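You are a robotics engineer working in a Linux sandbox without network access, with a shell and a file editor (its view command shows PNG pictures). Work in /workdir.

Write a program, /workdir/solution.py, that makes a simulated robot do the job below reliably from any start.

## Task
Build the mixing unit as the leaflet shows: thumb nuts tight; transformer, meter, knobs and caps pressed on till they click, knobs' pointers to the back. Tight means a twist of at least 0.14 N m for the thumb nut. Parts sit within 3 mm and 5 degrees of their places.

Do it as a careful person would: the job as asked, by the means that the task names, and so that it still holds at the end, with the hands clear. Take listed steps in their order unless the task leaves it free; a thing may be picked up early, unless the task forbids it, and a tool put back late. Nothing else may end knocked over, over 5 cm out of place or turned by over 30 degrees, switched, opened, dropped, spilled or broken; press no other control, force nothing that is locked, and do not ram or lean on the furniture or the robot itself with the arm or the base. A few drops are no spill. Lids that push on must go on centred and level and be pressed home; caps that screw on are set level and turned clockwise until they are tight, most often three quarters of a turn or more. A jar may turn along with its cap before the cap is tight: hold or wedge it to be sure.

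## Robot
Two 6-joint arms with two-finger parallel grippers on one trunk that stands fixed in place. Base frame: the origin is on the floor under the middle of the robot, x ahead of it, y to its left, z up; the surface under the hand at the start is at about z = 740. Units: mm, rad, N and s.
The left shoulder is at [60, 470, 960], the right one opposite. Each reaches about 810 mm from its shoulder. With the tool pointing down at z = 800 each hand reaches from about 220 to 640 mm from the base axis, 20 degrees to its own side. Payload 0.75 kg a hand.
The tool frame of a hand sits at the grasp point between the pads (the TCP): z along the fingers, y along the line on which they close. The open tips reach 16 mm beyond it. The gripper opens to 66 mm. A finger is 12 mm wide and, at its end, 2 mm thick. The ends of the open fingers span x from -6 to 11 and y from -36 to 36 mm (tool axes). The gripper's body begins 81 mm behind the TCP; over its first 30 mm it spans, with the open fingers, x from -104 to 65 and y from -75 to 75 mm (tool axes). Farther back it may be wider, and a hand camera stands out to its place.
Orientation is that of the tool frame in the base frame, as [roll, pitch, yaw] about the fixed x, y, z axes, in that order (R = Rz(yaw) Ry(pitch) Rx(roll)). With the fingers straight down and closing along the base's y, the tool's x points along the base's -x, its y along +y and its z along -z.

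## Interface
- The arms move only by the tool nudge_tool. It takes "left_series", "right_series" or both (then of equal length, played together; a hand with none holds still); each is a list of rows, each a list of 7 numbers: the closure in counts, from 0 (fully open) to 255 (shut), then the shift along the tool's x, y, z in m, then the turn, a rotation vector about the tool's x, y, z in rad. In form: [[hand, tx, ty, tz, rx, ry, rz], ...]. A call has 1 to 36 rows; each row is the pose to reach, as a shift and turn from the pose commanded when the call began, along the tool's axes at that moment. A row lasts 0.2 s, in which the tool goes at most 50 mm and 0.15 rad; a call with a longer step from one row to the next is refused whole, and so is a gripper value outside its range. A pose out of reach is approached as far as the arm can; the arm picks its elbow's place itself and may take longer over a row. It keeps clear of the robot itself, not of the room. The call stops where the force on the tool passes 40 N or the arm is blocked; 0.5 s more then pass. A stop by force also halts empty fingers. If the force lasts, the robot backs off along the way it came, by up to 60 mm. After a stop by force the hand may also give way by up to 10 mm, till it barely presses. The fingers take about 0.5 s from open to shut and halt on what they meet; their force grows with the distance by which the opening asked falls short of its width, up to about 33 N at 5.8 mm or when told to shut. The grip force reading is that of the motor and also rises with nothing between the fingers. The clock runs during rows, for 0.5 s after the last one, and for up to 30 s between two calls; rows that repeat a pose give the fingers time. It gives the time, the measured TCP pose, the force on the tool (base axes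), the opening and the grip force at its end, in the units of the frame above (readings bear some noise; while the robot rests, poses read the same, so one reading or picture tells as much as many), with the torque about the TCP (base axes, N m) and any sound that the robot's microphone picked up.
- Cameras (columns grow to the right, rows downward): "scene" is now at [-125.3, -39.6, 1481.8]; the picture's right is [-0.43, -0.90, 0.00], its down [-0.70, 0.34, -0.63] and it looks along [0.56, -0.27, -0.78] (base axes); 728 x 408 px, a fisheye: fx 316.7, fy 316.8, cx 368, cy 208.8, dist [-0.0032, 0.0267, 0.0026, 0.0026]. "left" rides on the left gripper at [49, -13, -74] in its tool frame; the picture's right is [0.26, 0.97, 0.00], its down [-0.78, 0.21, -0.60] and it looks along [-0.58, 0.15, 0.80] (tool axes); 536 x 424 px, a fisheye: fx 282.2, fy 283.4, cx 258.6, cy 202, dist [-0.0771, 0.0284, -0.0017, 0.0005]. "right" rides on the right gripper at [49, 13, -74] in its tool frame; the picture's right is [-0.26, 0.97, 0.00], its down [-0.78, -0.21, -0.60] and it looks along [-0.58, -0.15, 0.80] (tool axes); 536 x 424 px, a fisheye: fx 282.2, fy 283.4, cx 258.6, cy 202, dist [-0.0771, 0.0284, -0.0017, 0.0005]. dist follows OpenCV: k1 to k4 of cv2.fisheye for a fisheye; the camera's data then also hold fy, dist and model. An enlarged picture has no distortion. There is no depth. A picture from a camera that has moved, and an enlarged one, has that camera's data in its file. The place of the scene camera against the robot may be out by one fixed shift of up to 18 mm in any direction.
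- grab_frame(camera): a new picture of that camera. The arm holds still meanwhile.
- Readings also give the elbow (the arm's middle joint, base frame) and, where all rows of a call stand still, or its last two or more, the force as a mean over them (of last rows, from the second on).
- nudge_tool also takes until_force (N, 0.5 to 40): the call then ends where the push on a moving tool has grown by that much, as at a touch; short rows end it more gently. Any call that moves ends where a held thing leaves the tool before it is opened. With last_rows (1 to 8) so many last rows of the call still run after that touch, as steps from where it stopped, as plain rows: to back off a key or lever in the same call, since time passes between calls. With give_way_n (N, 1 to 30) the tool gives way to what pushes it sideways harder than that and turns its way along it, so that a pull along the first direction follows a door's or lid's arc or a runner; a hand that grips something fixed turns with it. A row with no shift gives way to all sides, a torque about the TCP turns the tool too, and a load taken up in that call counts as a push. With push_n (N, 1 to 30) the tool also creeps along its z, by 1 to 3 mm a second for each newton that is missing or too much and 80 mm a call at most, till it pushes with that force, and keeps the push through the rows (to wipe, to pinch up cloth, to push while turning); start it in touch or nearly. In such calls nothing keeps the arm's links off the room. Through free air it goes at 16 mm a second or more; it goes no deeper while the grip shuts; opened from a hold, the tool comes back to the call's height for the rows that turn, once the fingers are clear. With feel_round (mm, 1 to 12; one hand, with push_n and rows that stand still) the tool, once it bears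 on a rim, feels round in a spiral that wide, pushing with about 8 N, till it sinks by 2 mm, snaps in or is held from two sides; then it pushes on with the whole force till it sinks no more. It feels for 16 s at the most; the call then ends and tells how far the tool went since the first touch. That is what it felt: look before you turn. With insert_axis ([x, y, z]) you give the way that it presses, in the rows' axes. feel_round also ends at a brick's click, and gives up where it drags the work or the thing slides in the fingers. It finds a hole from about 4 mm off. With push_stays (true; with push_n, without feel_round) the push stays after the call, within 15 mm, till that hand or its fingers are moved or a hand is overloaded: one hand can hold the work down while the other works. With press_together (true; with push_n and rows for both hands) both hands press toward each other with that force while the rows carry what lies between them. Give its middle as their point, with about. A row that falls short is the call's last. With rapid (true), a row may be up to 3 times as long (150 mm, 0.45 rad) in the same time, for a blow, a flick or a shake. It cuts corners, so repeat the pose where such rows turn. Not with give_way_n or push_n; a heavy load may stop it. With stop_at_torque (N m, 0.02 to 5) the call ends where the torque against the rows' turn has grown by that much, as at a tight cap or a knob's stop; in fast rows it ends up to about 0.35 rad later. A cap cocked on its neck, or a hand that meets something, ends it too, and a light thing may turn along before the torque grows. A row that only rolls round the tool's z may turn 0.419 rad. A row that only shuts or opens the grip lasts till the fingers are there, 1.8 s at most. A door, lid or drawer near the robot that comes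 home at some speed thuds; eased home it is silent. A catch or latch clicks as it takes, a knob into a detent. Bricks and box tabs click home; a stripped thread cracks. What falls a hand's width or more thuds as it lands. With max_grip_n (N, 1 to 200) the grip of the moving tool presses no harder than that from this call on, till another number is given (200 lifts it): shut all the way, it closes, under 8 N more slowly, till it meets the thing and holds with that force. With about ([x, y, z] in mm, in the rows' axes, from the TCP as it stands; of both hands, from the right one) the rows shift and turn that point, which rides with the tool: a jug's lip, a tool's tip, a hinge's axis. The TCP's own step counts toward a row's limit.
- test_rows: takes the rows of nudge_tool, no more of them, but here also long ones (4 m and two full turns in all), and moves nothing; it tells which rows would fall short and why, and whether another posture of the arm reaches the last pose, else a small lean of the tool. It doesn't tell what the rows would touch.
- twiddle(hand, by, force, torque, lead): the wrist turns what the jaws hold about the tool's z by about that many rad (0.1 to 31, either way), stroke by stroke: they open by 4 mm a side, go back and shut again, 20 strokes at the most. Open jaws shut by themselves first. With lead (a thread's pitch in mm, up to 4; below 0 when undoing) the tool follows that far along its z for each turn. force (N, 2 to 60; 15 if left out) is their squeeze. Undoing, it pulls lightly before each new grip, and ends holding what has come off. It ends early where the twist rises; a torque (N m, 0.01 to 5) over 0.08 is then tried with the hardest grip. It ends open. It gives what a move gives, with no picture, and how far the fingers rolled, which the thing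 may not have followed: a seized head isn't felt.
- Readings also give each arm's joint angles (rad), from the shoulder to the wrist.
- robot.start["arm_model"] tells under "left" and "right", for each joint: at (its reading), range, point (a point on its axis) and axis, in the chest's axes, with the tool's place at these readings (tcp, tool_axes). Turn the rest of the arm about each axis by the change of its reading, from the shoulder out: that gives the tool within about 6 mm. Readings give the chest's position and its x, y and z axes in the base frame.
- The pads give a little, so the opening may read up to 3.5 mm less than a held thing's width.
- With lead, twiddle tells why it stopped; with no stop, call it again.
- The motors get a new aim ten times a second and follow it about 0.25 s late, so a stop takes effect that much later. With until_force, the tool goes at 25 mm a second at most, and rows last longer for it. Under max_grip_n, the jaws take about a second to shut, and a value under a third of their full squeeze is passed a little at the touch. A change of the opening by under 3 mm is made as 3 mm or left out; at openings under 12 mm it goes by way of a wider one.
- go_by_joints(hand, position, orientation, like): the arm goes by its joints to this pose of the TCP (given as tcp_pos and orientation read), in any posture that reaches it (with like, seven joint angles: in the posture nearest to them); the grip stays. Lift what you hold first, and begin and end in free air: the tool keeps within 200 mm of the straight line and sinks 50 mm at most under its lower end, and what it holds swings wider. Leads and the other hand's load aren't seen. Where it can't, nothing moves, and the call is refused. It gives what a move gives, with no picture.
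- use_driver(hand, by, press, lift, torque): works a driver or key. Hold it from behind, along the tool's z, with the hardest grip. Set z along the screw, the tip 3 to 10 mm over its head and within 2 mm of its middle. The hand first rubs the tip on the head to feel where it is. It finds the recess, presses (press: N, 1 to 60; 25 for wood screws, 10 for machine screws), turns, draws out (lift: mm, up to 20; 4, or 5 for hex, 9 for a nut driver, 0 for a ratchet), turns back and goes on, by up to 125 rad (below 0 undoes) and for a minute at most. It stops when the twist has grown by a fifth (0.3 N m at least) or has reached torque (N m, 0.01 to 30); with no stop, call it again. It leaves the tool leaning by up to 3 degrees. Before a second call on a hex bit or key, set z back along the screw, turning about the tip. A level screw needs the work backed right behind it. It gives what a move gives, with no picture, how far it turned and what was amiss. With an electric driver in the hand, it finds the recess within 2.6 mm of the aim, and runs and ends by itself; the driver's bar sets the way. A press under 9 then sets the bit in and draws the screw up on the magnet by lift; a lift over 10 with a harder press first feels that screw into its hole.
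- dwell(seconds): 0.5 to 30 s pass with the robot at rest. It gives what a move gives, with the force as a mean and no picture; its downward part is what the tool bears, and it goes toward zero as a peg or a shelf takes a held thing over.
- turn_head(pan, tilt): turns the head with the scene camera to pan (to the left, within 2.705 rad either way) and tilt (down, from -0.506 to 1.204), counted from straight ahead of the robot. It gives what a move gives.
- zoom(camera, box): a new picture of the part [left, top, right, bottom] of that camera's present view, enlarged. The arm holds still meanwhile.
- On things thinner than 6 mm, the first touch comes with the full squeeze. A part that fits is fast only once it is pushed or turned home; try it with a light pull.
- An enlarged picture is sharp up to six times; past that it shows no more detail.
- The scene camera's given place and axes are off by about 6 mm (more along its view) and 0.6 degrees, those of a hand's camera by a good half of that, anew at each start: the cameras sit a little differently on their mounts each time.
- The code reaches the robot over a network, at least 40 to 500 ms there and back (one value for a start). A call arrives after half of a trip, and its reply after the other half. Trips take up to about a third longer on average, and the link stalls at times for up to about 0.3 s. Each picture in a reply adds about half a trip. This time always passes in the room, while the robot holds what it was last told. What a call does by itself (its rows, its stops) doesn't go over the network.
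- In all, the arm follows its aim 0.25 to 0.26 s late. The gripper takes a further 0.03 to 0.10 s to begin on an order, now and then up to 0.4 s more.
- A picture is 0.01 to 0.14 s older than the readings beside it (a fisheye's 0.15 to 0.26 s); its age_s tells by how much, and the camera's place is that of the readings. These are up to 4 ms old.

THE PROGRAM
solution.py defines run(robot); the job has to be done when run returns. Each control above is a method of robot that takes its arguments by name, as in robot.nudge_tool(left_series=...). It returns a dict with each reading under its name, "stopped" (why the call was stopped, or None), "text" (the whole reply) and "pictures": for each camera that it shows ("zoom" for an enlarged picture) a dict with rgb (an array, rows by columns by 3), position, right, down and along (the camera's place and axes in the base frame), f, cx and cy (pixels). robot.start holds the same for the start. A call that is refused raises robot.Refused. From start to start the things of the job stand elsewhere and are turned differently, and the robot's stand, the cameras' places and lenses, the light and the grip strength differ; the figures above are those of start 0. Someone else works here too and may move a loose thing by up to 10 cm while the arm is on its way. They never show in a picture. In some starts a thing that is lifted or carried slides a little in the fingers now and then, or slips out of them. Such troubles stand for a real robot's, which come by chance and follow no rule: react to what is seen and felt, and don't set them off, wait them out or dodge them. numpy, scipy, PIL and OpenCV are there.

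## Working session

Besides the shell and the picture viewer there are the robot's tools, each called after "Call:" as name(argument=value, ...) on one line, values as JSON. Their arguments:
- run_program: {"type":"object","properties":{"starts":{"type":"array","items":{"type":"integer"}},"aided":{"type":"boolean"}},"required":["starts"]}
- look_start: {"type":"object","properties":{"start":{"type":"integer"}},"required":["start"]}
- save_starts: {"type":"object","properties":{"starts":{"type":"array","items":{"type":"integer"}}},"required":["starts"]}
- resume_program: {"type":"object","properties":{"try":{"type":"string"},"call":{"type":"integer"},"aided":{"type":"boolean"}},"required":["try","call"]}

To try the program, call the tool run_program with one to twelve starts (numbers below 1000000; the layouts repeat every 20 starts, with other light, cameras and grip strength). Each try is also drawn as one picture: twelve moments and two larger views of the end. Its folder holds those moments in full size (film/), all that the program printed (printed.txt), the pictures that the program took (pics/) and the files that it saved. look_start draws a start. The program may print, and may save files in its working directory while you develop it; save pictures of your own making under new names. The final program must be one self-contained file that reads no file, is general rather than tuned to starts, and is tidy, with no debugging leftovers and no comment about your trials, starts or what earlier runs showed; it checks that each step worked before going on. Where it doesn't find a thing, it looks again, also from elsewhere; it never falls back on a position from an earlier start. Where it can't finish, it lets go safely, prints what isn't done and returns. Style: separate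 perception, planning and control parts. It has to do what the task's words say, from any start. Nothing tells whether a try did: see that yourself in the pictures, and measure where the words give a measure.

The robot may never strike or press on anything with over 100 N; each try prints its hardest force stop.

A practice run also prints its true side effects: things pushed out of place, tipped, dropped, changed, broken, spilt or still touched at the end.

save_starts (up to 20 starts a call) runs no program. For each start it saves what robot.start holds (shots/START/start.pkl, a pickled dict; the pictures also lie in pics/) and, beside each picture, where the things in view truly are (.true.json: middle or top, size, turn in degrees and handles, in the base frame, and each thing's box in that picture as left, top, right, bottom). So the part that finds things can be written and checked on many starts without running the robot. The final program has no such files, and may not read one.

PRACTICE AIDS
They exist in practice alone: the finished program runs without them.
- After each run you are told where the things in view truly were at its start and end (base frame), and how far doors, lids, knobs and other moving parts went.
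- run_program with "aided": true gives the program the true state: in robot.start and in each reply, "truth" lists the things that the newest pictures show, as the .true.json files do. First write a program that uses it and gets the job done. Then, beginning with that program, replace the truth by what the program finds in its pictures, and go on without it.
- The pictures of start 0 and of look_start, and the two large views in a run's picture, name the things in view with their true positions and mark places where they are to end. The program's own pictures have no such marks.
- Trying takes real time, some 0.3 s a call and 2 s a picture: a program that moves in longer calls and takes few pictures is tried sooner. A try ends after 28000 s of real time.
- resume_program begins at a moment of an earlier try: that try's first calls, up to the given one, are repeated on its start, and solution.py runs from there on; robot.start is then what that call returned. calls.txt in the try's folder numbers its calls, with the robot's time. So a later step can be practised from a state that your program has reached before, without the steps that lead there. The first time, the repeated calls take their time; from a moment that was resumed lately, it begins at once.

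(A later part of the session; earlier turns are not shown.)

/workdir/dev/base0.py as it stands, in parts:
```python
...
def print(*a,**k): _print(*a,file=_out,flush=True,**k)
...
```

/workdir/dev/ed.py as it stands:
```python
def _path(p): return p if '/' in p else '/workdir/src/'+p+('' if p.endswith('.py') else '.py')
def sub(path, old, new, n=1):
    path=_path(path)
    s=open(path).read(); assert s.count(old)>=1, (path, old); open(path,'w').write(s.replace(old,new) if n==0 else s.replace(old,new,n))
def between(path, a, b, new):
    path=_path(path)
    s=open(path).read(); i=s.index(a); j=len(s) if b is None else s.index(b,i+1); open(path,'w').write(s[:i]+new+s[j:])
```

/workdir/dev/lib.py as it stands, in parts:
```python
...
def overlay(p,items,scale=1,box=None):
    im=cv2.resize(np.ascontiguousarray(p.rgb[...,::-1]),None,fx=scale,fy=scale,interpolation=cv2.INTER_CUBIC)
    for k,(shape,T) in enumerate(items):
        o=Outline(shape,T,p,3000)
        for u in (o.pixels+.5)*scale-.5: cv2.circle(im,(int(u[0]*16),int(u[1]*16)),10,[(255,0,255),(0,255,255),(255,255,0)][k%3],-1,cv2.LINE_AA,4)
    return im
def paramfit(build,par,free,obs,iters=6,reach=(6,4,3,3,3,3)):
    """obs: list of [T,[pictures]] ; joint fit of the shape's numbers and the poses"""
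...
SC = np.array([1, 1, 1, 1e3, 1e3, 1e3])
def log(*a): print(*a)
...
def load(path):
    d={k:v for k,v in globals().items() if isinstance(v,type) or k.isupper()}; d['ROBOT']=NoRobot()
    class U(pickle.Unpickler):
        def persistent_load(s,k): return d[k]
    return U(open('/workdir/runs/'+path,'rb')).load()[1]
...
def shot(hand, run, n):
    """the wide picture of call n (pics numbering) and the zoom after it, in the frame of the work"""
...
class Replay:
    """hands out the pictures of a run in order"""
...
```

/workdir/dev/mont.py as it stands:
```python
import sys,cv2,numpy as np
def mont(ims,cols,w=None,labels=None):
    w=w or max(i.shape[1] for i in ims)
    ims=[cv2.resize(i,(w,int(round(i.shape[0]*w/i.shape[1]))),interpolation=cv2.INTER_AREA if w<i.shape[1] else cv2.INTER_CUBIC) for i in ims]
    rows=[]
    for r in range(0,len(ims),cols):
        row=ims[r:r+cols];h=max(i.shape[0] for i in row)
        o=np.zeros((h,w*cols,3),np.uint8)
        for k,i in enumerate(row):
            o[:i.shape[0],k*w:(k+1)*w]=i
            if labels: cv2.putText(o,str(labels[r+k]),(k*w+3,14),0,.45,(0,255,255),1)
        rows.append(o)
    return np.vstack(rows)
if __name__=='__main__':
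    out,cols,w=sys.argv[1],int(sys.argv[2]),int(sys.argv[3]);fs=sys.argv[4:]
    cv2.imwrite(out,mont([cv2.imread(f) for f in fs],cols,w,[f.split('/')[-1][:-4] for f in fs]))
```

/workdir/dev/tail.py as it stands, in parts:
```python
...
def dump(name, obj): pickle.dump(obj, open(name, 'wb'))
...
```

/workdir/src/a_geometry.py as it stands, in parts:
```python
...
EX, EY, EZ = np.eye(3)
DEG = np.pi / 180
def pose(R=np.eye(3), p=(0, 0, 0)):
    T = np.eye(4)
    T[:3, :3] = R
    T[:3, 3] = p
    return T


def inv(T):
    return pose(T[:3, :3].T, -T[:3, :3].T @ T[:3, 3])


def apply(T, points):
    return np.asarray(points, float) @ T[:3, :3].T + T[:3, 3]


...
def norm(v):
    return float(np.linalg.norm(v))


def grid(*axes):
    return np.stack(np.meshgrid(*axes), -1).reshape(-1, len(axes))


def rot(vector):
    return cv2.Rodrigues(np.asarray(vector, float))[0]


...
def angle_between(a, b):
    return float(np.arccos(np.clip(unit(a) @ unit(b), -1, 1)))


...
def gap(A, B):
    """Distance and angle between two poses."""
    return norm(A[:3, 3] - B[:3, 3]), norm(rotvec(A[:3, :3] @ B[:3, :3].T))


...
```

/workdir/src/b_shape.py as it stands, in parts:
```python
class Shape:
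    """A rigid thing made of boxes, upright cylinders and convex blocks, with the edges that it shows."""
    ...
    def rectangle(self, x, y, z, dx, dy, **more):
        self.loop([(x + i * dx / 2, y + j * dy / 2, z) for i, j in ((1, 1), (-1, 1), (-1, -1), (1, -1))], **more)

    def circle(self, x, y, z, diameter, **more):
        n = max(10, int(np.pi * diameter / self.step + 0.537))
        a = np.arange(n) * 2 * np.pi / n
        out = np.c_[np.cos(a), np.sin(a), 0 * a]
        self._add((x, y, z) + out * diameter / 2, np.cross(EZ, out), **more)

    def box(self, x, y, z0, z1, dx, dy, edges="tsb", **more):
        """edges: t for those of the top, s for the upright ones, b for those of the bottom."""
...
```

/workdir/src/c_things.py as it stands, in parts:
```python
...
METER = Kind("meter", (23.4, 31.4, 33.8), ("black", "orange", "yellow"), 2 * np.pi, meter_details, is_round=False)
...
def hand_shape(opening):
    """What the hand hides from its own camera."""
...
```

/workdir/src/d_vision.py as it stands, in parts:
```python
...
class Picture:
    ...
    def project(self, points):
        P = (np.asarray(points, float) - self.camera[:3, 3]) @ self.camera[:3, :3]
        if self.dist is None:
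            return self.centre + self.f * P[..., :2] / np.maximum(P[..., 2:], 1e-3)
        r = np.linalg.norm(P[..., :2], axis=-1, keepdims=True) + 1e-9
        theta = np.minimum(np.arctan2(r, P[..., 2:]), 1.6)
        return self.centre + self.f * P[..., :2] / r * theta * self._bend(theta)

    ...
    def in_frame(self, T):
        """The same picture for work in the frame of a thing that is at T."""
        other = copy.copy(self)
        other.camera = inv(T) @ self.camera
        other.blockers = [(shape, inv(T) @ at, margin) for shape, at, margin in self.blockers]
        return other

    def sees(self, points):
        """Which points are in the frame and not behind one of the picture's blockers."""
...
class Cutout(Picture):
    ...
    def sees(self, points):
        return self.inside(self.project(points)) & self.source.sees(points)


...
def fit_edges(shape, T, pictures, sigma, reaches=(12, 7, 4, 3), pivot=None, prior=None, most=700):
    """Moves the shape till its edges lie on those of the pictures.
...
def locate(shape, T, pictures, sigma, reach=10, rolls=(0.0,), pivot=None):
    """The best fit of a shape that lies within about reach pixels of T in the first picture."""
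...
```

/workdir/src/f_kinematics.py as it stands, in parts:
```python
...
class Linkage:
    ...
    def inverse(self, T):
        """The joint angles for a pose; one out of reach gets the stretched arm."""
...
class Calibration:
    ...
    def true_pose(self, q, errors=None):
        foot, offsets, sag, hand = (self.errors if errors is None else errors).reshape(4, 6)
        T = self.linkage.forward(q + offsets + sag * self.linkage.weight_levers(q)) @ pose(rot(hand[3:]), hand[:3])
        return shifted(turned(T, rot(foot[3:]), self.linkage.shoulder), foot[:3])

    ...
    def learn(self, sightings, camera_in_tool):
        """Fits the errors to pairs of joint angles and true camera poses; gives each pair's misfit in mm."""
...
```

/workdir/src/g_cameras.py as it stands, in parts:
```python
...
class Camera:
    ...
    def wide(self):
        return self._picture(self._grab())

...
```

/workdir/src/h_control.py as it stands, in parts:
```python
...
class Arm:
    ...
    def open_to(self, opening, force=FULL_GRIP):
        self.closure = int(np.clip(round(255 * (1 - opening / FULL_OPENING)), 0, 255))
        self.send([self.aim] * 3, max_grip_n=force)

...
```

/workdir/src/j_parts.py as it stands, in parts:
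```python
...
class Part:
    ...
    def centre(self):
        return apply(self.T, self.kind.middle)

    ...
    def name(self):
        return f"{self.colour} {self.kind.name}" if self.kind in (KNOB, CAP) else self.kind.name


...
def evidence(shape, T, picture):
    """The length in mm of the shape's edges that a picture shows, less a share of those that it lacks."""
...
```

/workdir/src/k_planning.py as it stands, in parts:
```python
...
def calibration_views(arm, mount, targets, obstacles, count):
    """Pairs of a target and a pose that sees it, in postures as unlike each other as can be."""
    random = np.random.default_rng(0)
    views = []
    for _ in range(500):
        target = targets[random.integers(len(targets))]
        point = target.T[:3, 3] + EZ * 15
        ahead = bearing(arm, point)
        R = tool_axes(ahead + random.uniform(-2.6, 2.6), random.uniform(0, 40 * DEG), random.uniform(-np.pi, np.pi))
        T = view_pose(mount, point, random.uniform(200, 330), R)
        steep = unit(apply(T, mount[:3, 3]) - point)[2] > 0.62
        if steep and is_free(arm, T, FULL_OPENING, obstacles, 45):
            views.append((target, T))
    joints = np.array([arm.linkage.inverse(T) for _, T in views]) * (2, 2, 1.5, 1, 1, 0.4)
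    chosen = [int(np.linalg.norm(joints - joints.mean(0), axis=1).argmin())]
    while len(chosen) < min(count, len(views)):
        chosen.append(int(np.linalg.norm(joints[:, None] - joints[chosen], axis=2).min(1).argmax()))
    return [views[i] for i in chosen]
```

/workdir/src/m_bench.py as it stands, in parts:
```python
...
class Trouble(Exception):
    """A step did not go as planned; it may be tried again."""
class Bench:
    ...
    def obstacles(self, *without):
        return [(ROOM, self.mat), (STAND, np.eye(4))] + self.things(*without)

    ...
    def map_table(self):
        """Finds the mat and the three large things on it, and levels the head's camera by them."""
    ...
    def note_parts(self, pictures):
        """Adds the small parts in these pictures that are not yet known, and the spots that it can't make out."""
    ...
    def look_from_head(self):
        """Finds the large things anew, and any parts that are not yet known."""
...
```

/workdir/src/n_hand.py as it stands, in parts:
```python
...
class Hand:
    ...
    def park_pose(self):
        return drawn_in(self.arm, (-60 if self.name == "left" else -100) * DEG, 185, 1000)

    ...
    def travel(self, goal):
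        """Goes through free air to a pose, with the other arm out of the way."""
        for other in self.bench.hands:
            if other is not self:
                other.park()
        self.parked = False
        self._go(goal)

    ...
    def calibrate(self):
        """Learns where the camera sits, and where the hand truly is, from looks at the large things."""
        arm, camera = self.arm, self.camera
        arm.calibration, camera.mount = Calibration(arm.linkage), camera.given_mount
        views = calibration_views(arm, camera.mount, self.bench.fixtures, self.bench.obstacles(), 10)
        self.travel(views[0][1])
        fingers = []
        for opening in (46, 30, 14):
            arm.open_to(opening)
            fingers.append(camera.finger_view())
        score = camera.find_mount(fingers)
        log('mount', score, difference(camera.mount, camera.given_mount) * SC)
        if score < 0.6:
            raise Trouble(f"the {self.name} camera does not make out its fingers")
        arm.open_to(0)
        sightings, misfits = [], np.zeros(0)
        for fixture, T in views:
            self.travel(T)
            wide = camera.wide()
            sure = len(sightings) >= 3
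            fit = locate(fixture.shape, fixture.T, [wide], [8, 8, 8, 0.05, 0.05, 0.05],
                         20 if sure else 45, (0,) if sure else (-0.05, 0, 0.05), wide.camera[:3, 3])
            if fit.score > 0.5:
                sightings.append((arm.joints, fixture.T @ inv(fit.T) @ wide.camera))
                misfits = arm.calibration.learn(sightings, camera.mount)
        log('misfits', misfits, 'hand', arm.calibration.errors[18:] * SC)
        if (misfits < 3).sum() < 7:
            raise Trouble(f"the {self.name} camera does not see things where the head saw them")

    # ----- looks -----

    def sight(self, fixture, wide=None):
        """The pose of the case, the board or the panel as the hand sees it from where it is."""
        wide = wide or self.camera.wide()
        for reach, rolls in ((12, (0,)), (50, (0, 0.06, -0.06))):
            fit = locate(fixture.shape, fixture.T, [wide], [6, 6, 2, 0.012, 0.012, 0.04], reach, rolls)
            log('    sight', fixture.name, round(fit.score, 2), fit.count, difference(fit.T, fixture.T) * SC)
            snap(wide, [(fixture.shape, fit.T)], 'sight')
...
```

```bash
cd /workdir; cat > /tmp/e.py <<'E'
exec(open('/workdir/dev/ed.py').read())
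between('n_hand','        arm.open_to(0)\n        sightings','    # ----- looks -----',
'''        arm.open_to(0)
        shots = []
        for fixture, T in views:
            self.travel(T)
            shots.append((fixture, fixture.T, camera.wide().in_frame(arm.tool), arm.joints))
        self.bench.look_from_head()
        if any(gap(fixture.T, T)[0] > 3 for fixture, T, *_ in shots):
            raise Trouble("something was moved during the calibration")
        for reach, rolls in ((45, (-0.05, 0, 0.05)), (20, (0,)), (8, (0,))):
            sightings = []
            for fixture, T, picture, q in shots:
                view = picture.in_frame(inv(arm.calibration.true_pose(q)))
                fit = locate(fixture.shape, T, [view], [8, 8, 8, 0.05, 0.05, 0.05], reach, rolls, view.camera[:3, 3])
                if fit.score > 0.6:
                    sightings.append((q, T @ inv(fit.T) @ view.camera))
            misfits = arm.calibration.learn(sightings, camera.mount) if sightings else np.zeros(0)
            log('misfits', misfits, 'hand', arm.calibration.errors[18:] * SC)
        if (misfits < 3.5).sum() < max(5, 0.7 * len(shots)):
            raise Trouble(f"the {self.name} camera does not see things where the head saw them")

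''')
sub('k_planning','''    for _ in range(500):
        target =''','''    for tries in range(6000):
        if tries > 500 and len(views) > 60:
            break
        target =''')
E
python3 /tmp/e.py; cat > dev/m3.py <<'E'
exec(open('/workdir/dev/lib.py').read())
for run in sys.argv[1:]:
    b=Bench(Replay(run)); t=time.time()
    for h in b.hands: h.arm.read=h.park_pose()
    tiles=b.map_table()
    for h in b.hands:
        t=time.time(); v=calibration_views(h.arm,h.camera.mount,b.fixtures,b.obstacles(),10); print(h.name,len(v),[f.name[0] for f,_ in v],np.ptp([h.arm.linkage.inverse(T) for _,T in v],axis=0),round(time.time()-t,1))
    b.note_parts(tiles); print(b.doubts)
    ims=[]
    for i,p in enumerate(tiles):
        im=overlay(p,[(q.shape,q.T) for q in b.parts])
        for d in b.doubts: cv2.circle(im,tuple(p.project(d).astype(int).tolist()),14,(0,0,255),1)
        cv2.imwrite(f'/tmp/t{i}.png',im)
E
cd dev; python3 m3.py 032_start120 032_start135; python3 mont.py /tmp/r53.png 2 900 /tmp/t[0-3].png
```

```text
map [0.83, 0.87]
map [0.82, 0.87, 0.98]
mat 0.9104191985752056
left 10 ['b', 'b', 'b', 'b', 'b', 'b', 'b', 'b', 'b', 'b'] [0.35 0.64 1.13 0.87 0.91 4.85] 0.2
right 10 ['c', 'b', 'c', 'p', 'p', 'p', 'b', 'p', 'p', 'b'] [1.74 1.19 1.66 2.16 1.23 4.75] 0.2
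parts [('blue fader cap', [296.0, -584.0, 756.0], 89), ('red fader cap', [310.0, -689.0, 756.0], 0), ('yellow gain knob', [350.0, -640.0, 757.0], 0), ('blue gain knob', [392.0, -685.0, 756.0], 0), ('yellow fader cap', [339.0, -531.0, 756.0], 0), ('thumb nut', [311.0, -97.0, 757.0], 0), ('master knob', [395.0, -141.0, 757.0], 1), ('meter', [289.0, 106.0, 755.0], 111), ('thumb nut', [367.0, 41.0, 757.0], 0), ('transformer', [409.0, -31.0, 760.0], 0), ('thumb nut', [396.0, 94.0, 757.0], 1), ('thumb nut', [339.0, 82.0, 757.0], 0), ('master knob', [279.0, 33.0, 761.0], 120)] doubts 0
[]
map [0.76, 0.83, 0.98]
map [0.76, 0.83, 0.98]
mat 0.8596655168654989
left 10 ['b', 'b', 'b', 'c', 'b', 'c', 'b', 'b', 'c', 'b'] [0.61 0.87 1.48 1.26 1.12 4.82] 0.1
right 10 ['p', 'p', 'c', 'c', 'p', 'c', 'p', 'p', 'c', 'p'] [1.47 1.04 1.8  1.16 1.6  5.71] 0.2
parts [('blue fader cap', [317.0, -370.0, 756.0], 0), ('red fader cap', [371.0, -558.0, 756.0], 0), ('red gain knob', [414.0, -521.0, 756.0], 0), ('blue gain knob', [430.0, -390.0, 756.0], 0), ('yellow fader cap', [385.0, -385.0, 756.0], 0), ('green fader cap', [374.0, -515.0, 756.0], 0), ('green gain knob', [324.0, -586.0, 756.0], 0), ('yellow gain knob', [378.0, -336.0, 757.0], 0), ('transformer', [422.0, 107.0, 760.0], 0), ('thumb nut', [320.0, 106.0, 757.0], 0), ('master knob', [412.0, 63.0, 757.0], 1), ('thumb nut', [397.0, 169.0, 757.0], 0), ('thumb nut', [373.0, 277.0, 757.0], 0), ('thumb nut', [453.0, 302.0, 751.0], 89)] doubts 2
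[array([310.43, 219.48, 754.01]), array([310.24, 273.48, 754.01])]
```

View /tmp/r53.png

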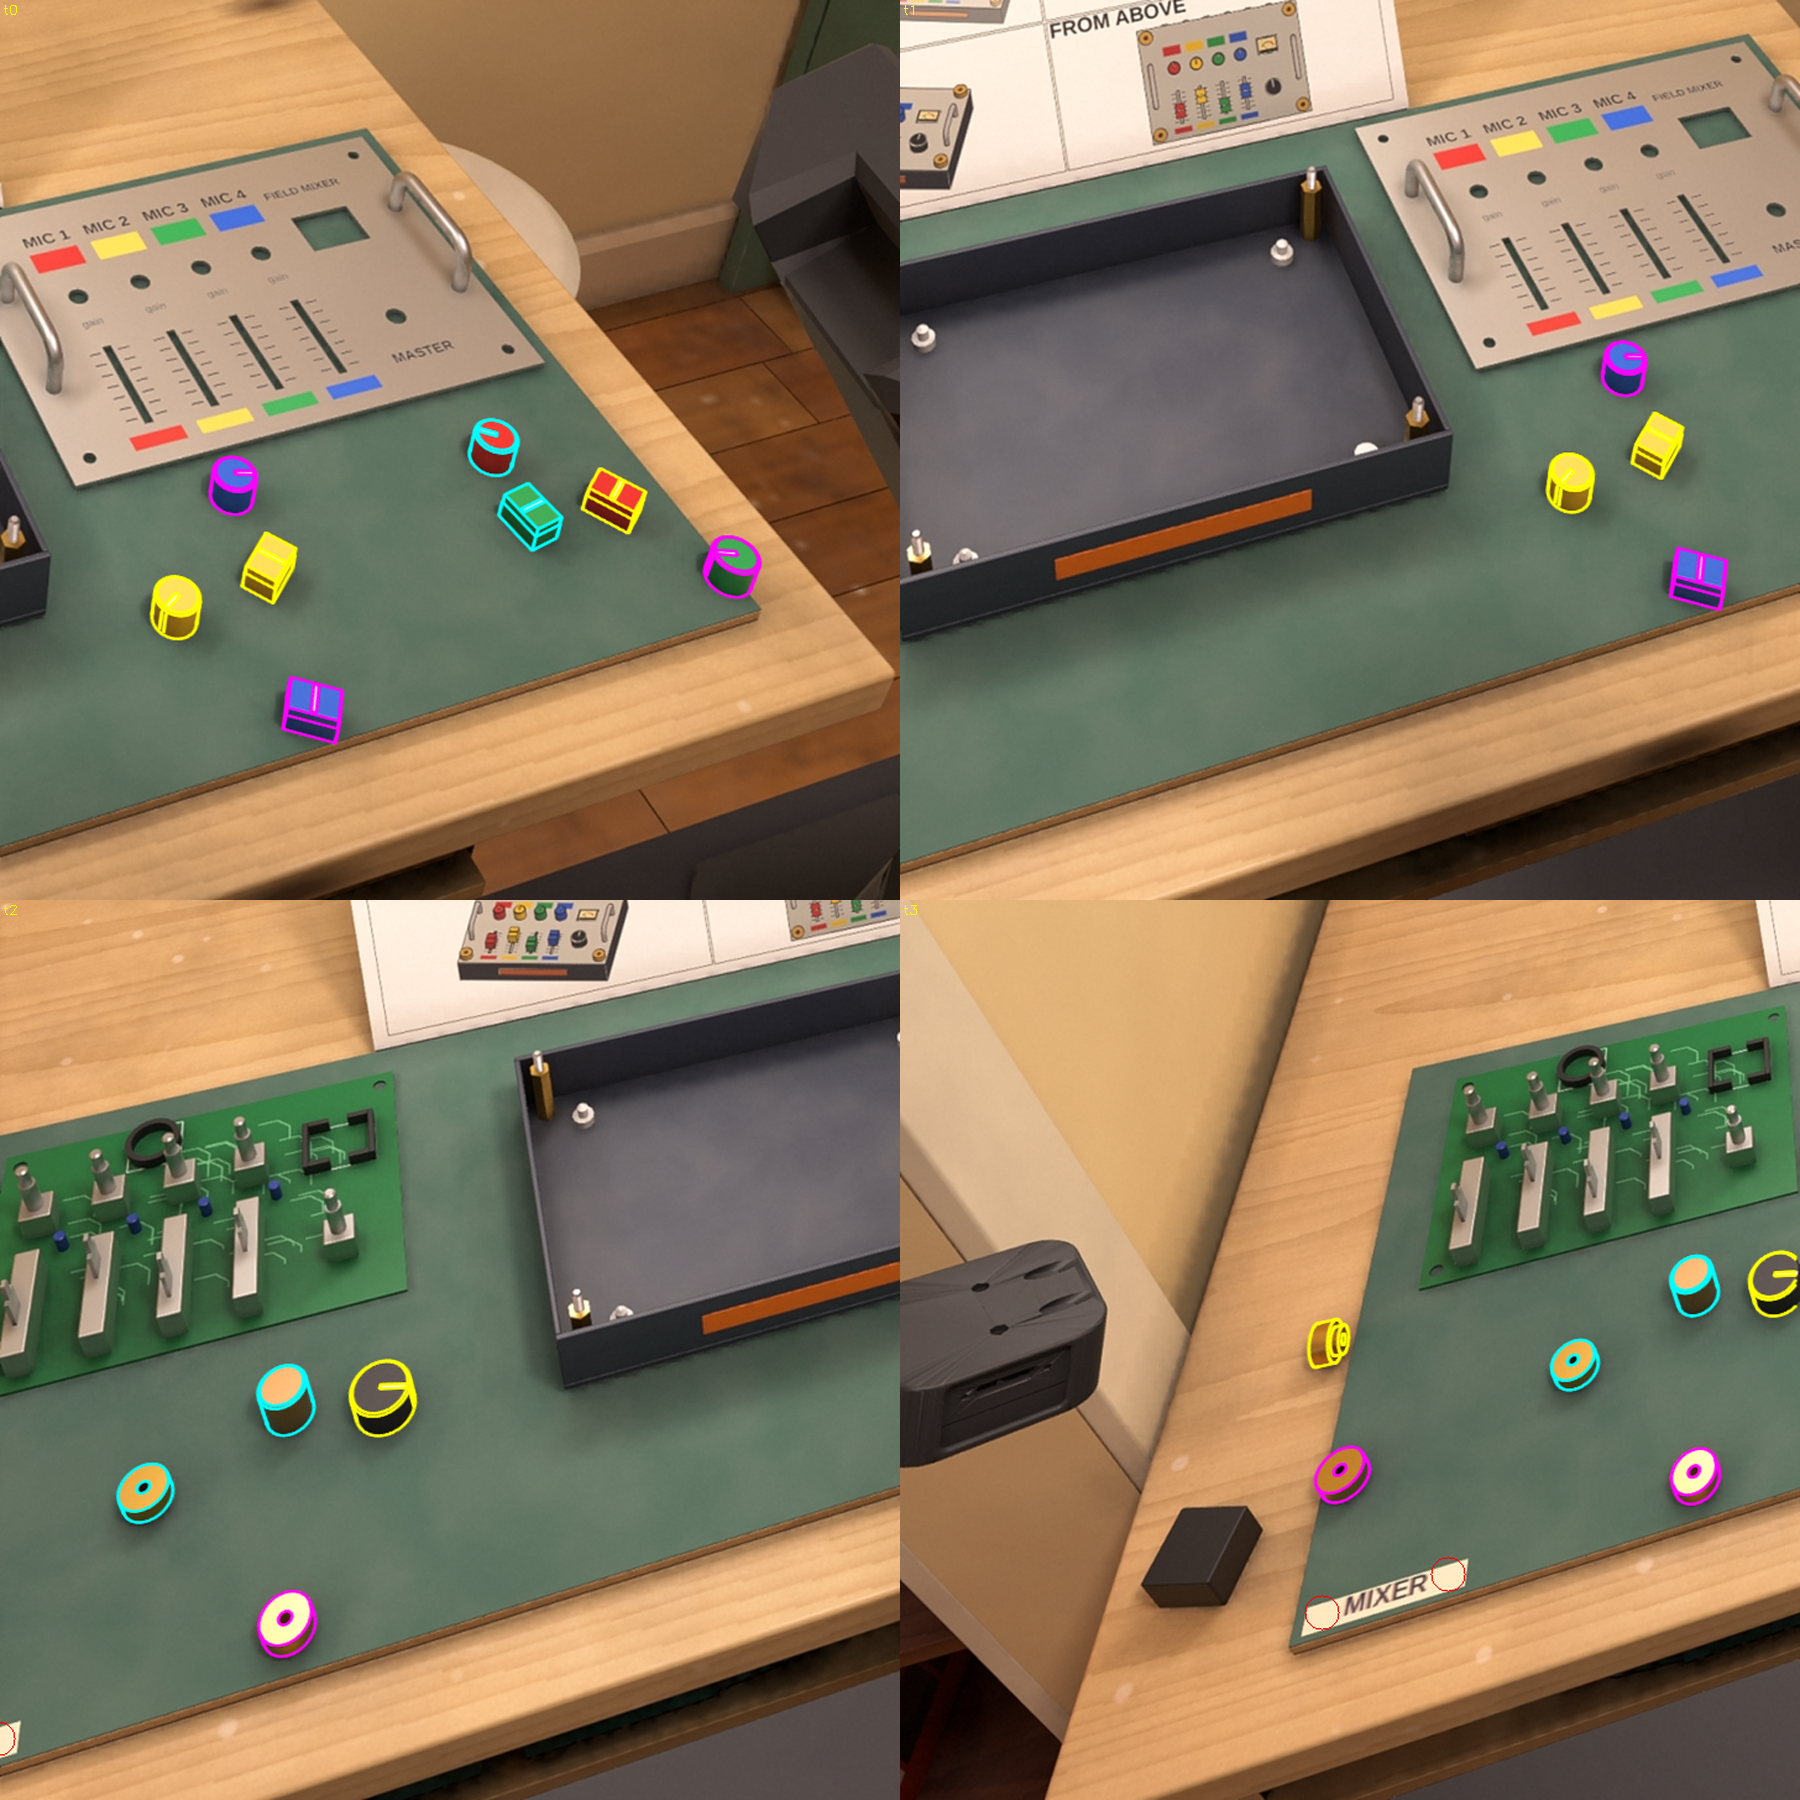

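```bash
cd /workdir; cat > dev/m4.py <<'E'
exec(open('/workdir/dev/lib.py').read())
k=0
for run in sys.argv[1:]:
    b=Bench(Replay(run))
    for h in b.hands: h.arm.read=h.park_pose()
    tiles=b.map_table()
    for p in (tiles[0],tiles[3]):
        im=np.ascontiguousarray(p.rgb[...,::-1])
        P=apply(b.mat,grid(np.arange(-215,170,8),np.arange(-484,540,8),[6])); ok=p.sees(P)
        for u in p.project(P[~ok]): cv2.circle(im,tuple(u.astype(int).tolist()),2,(0,0,255),-1)
        cv2.imwrite(f'/tmp/t{k}.png',im); k+=1
E
cd dev; python3 m4.py 032_start120 032_start135 032_start125 | tail -1; python3 mont.py /tmp/r54.png 3 560 /tmp/t[0-5].png
```

```text
mat 0.897838310635774
```

View /tmp/r54.png

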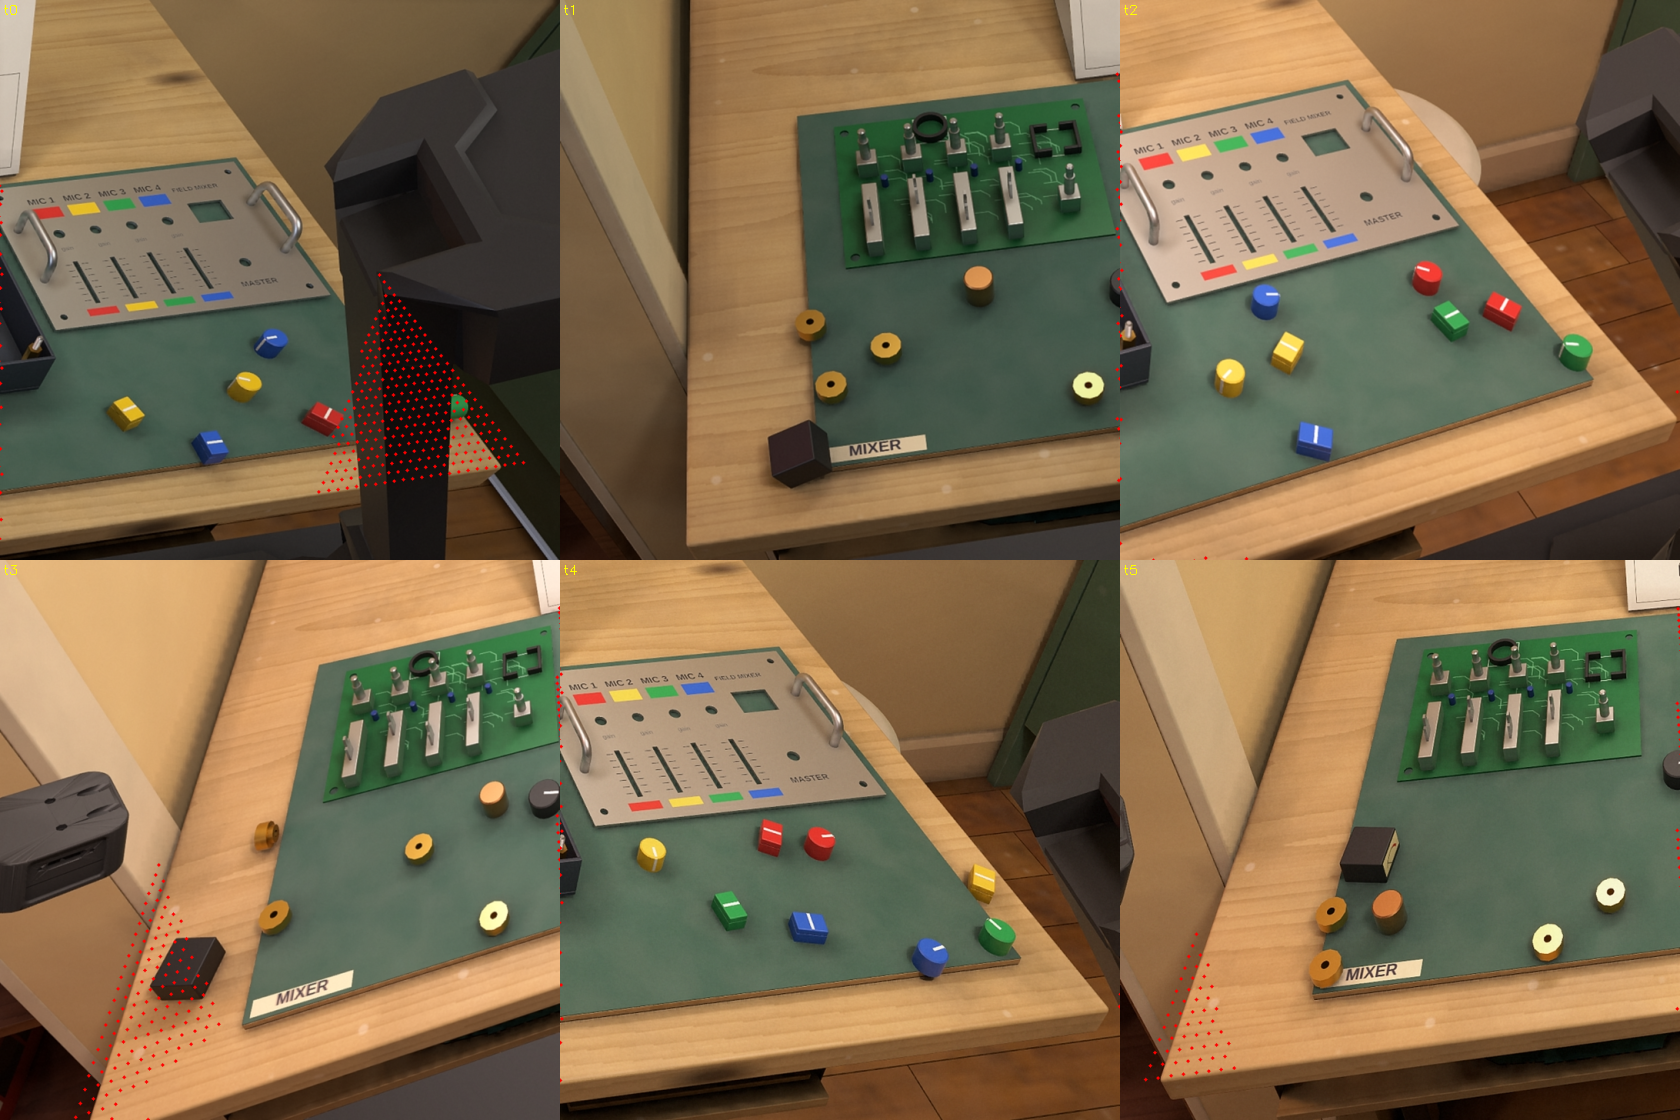

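```bash
cd /workdir; cat >> dev/lib.py <<'E'
_maps={}
def picno(run,call):
    if run not in _maps:
        calls=[int(l.split()[0]) for l in open(f'/workdir/runs/{run}/calls.txt') if l.split()[-1] in ('grab_frame','zoom')]
        pics=sorted({int(f.split('/')[-1].split('_')[0]) for f in glob.glob(f'/workdir/runs/{run}/pics/*.png')}-{0})
        _maps[run]=dict(zip(calls[::-1],pics[::-1]))
    return _maps[run][call]
def close(hand,run,call,opening=45):
    """wide and zoom of the zoom call"""
    out=shot(hand,run,picno(run,call-1))
    for p in out: p.blockers=[(hand_shape(opening),hand.arm.tool,1.0)]
    return out
E
cat > dev/q2.py <<'E'
exec(open('/workdir/dev/lib.py').read())
S={'032_start121':('s2',[('left',224,50),('left',237,30.7),('left',249,50),('right',254,44),('right',260,30.7),('right',265,30.7)]),
   '032_start135':('s2',[('left',488,50),('left',515,50),('left',525,31),('left',538,50),('right',544,44),('right',551,31),('right',557,31)])}
obs=[];ims=[]
for run,(ck,L) in S.items():
    j=load(f'{run}/{ck}.ck')
    for name,call,op in L:
        h=getattr(j.bench,name); w,z=close(h,run,call,op)
        # dial corners by colour
        rgb=z.tone; m=((rgb[...,0]>110)&(rgb[...,0]>1.15*rgb[...,2])&(rgb[...,1]>0.55*rgb[...,0])).astype(np.uint8)
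        m=cv2.morphologyEx(m,cv2.MORPH_CLOSE,np.ones((15,15)))
        n,lab,st,ce=cv2.connectedComponentsWithStats(m); i=1+np.argmin([norm(ce[k]-z.size/2)+1e4*(st[k,4]<2000) for k in range(1,n)])
        c=max(cv2.findContours((lab==i).astype(np.uint8),cv2.RETR_EXTERNAL,cv2.CHAIN_APPROX_NONE)[0],key=len)
        q=cv2.approxPolyDP(cv2.convexHull(c),12,True)[:,0].astype(float)
        if len(q)!=4: print('skip',run,call,len(q)); continue
        best=None
        for k in range(4):
            P=np.array([(10,14.5,33.6),(10,-14.5,33.6),(-7,-14.5,33.6),(-7,14.5,33.6)])
            K=np.array([[z.f[0],0,z.centre[0]],[0,z.f[1],z.centre[1]],[0,0,1]])
            _,rs,ts,_=cv2.solvePnPGeneric(P,np.roll(q,k,0),K,None,flags=cv2.SOLVEPNP_IPPE)
            for r,t in zip(rs,ts):
                f=fit_edges(METER.shape,z.camera@pose(rot(r.ravel()),t.ravel()),[z],[3,3,3,.05,.05,.05],(9,6,4,3))
                e=evidence(METER.shape,f.T,z)
                if best is None or e>best[0]: best=(e,f)
        f=best[1]; print(run,call,round(f.score,2),apply(f.T,METER.middle),round(angle_between(f.T[:3,2],EZ)/DEG,1))
        obs.append([f.T,[z]]); cv2.imwrite(f'/tmp/u{len(obs):02d}.png',overlay(z,[(METER.shape,f.T)]))
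pickle.dump([(T,plain_(p[0])) for T,p in obs] if False else None,open('/tmp/x','wb'))
def build(p):
    s=Shape(0.8); s.box(0,0,0.3,p['top'],p['d'],p['w']); s.rectangle(p['x'],0,p['dz'],p['dd'],p['dw'],facing=EZ); return s
par=paramfit(build,dict(top=33.4,d=23.4,w=31.4,x=1.5,dz=33.9,dd=17.1,dw=29.1),['top','d','x','dz','dd','dw'],obs)
for i,(T,p) in enumerate(obs): cv2.imwrite(f'/tmp/u{i+1:02d}.png',overlay(p[0],[(build(par),T)]))
pickle.dump([T for T,_ in obs],open('/tmp/meterT.pkl','wb'))
E
cd dev; python3 q2.py; python3 mont.py /tmp/r55.png 4 450 /tmp/u??.png
```

```text
skip 032_start121 224 3
032_start121 237 0.28 [368.67 176.01 789.76] 110.9
032_start121 249 0.15 [344.04  62.43 828.64] 107.0
032_start121 254 0.0 [347.32  52.3  829.83] 141.1
skip 032_start121 260 7
032_start121 265 0.0 [ 526.69 -315.79  853.36] 141.3
032_start135 488 0.0 [nan nan nan] nan
032_start135 515 0.42 [339.38  32.12 817.21] 130.9
032_start135 525 0.0 [287.98  22.58 861.71] 168.6
032_start135 538 0.1 [316.67  12.61 816.25] 101.0
032_start135 544 0.0 [339.95  43.83 835.41] 131.5
032_start135 551 0.0 [338.37  37.7  858.4 ] 131.7
032_start135 557 0.0 [ 439.03 -242.32  857.33] 132.6
top=33.63(0.70) d=23.06(0.69) x=1.50(0.71) dz=33.90(0.71) dd=17.10(0.71) dw=29.10(0.71)
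scores [0.29 0.12 0.22 0.08]
```

View /tmp/r55.png

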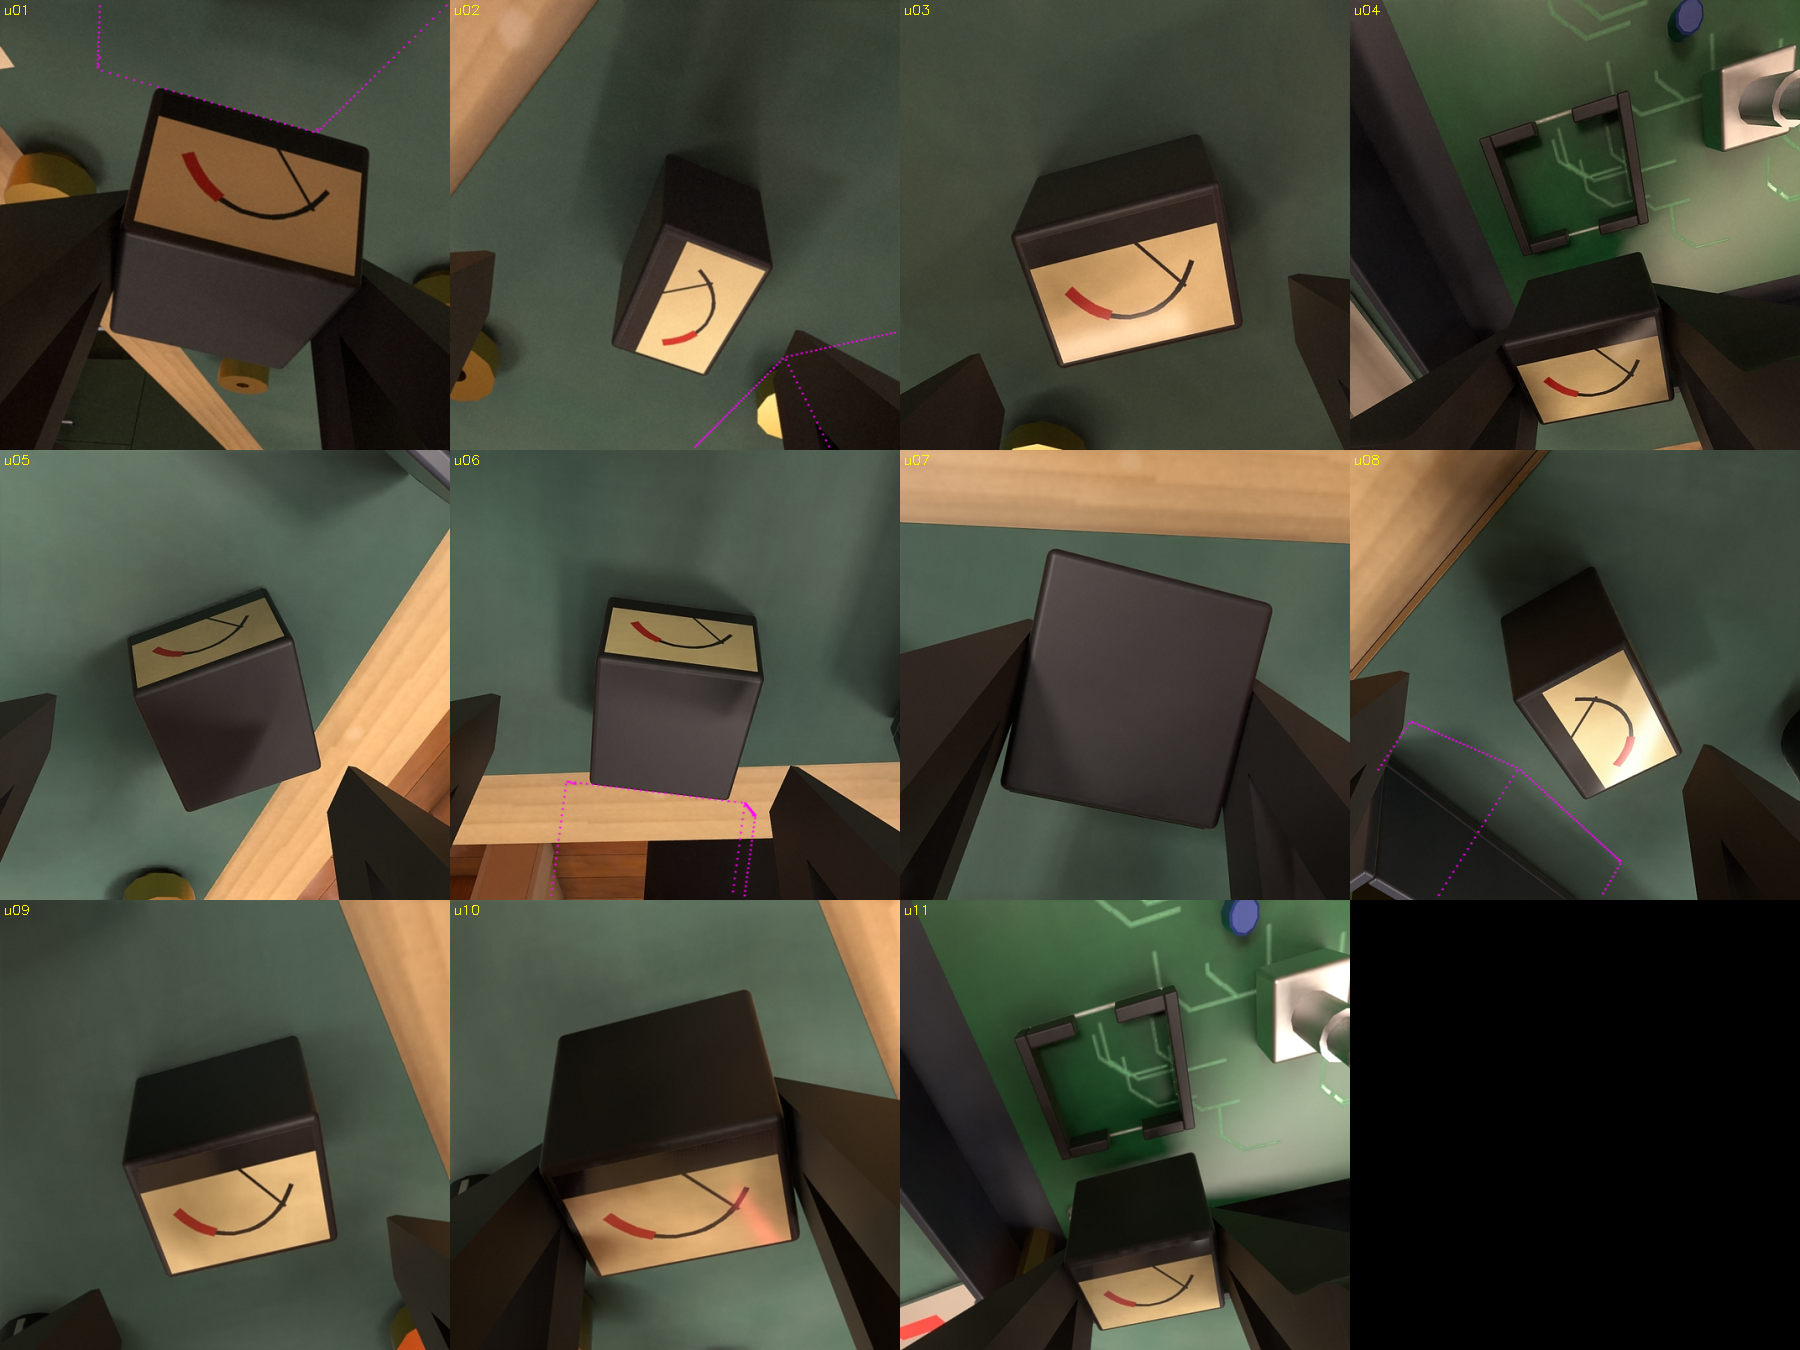

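```bash
cd /workdir/dev; python3 - <<'E'
s=open('q2.py').read()
s=s.replace("P=np.array([(10,14.5,33.6),(10,-14.5,33.6),(-7,-14.5,33.6),(-7,14.5,33.6)])","P=np.array([(10,14.5,0),(10,-14.5,0),(-6,-14.5,0),(-6,14.5,0)],float)")
s=s.replace("for k in range(4):","for k,qq in [(k,qq) for k in range(4) for qq in (q,q[::-1])]:").replace("np.roll(q,k,0)","np.ascontiguousarray(np.roll(qq,k,0))")
s=s.replace("z.camera@pose(rot(r.ravel()),t.ravel())","z.camera@pose(rot(r.ravel()),t.ravel())@pose(p=(0,0,-33.9))").replace("fit_edges(METER.shape","fit_edges(M0").replace("overlay(z,[(METER.shape","overlay(z,[(M0")
s=s.replace("obs=[];ims=[]","obs=[];ims=[]\nM0=Shape(0.8); M0.box(0,0,0.3,33.6,23.4,31.4); M0.rectangle(2,0,33.9,16,29,facing=EZ,weight=3.0); M0.marks=METER.shape.marks")
s=s.replace("e=evidence(METER.shape,f.T,z)","e=evidence(M0,f.T,z) if np.isfinite(f.T).all() else -1e9").replace("x=1.5,dz=33.9,dd=17.1","x=2,dz=33.9,dd=16.1").replace("('left',525,31),","")
s=s.replace("            for r,t in zip(rs,ts):","            for r,t in zip(rs,ts):\n                if not np.isfinite(r).all() or t[2]<30: continue")
open('q2.py','w').write(s)
E
rm /tmp/u??.png; python3 q2.py; python3 mont.py /tmp/r56.png 4 450 /tmp/u??.png
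```

```text
skip 032_start121 224 3
032_start121 237 0.66 [350.34 125.98 794.98] 89.1
032_start121 249 0.71 [328.12  47.5  768.13] 3.2
032_start121 254 0.71 [332.65  47.89 765.32] 8.5
skip 032_start121 260 7
032_start121 265 0.78 [ 511.58 -314.6   800.5 ] 1.5
032_start135 488 0.39 [341.19  40.06 758.44] 92.8
032_start135 515 0.88 [334.06  31.96 759.17] 88.7
032_start135 538 0.73 [333.32  33.94 768.07] 2.9
032_start135 544 0.67 [336.33  37.45 765.47] 4.9
032_start135 551 0.73 [335.75  30.58 799.28] 1.2
032_start135 557 0.82 [ 430.55 -240.87  798.72] 0.8
top=32.96(0.03) d=23.20(0.01) x=1.99(0.01) dz=33.59(0.03) dd=16.55(0.01) dw=28.84(0.01)
scores [0.81 0.6  0.49 0.86 0.27 0.88 0.63 0.45 0.82 0.75]
```

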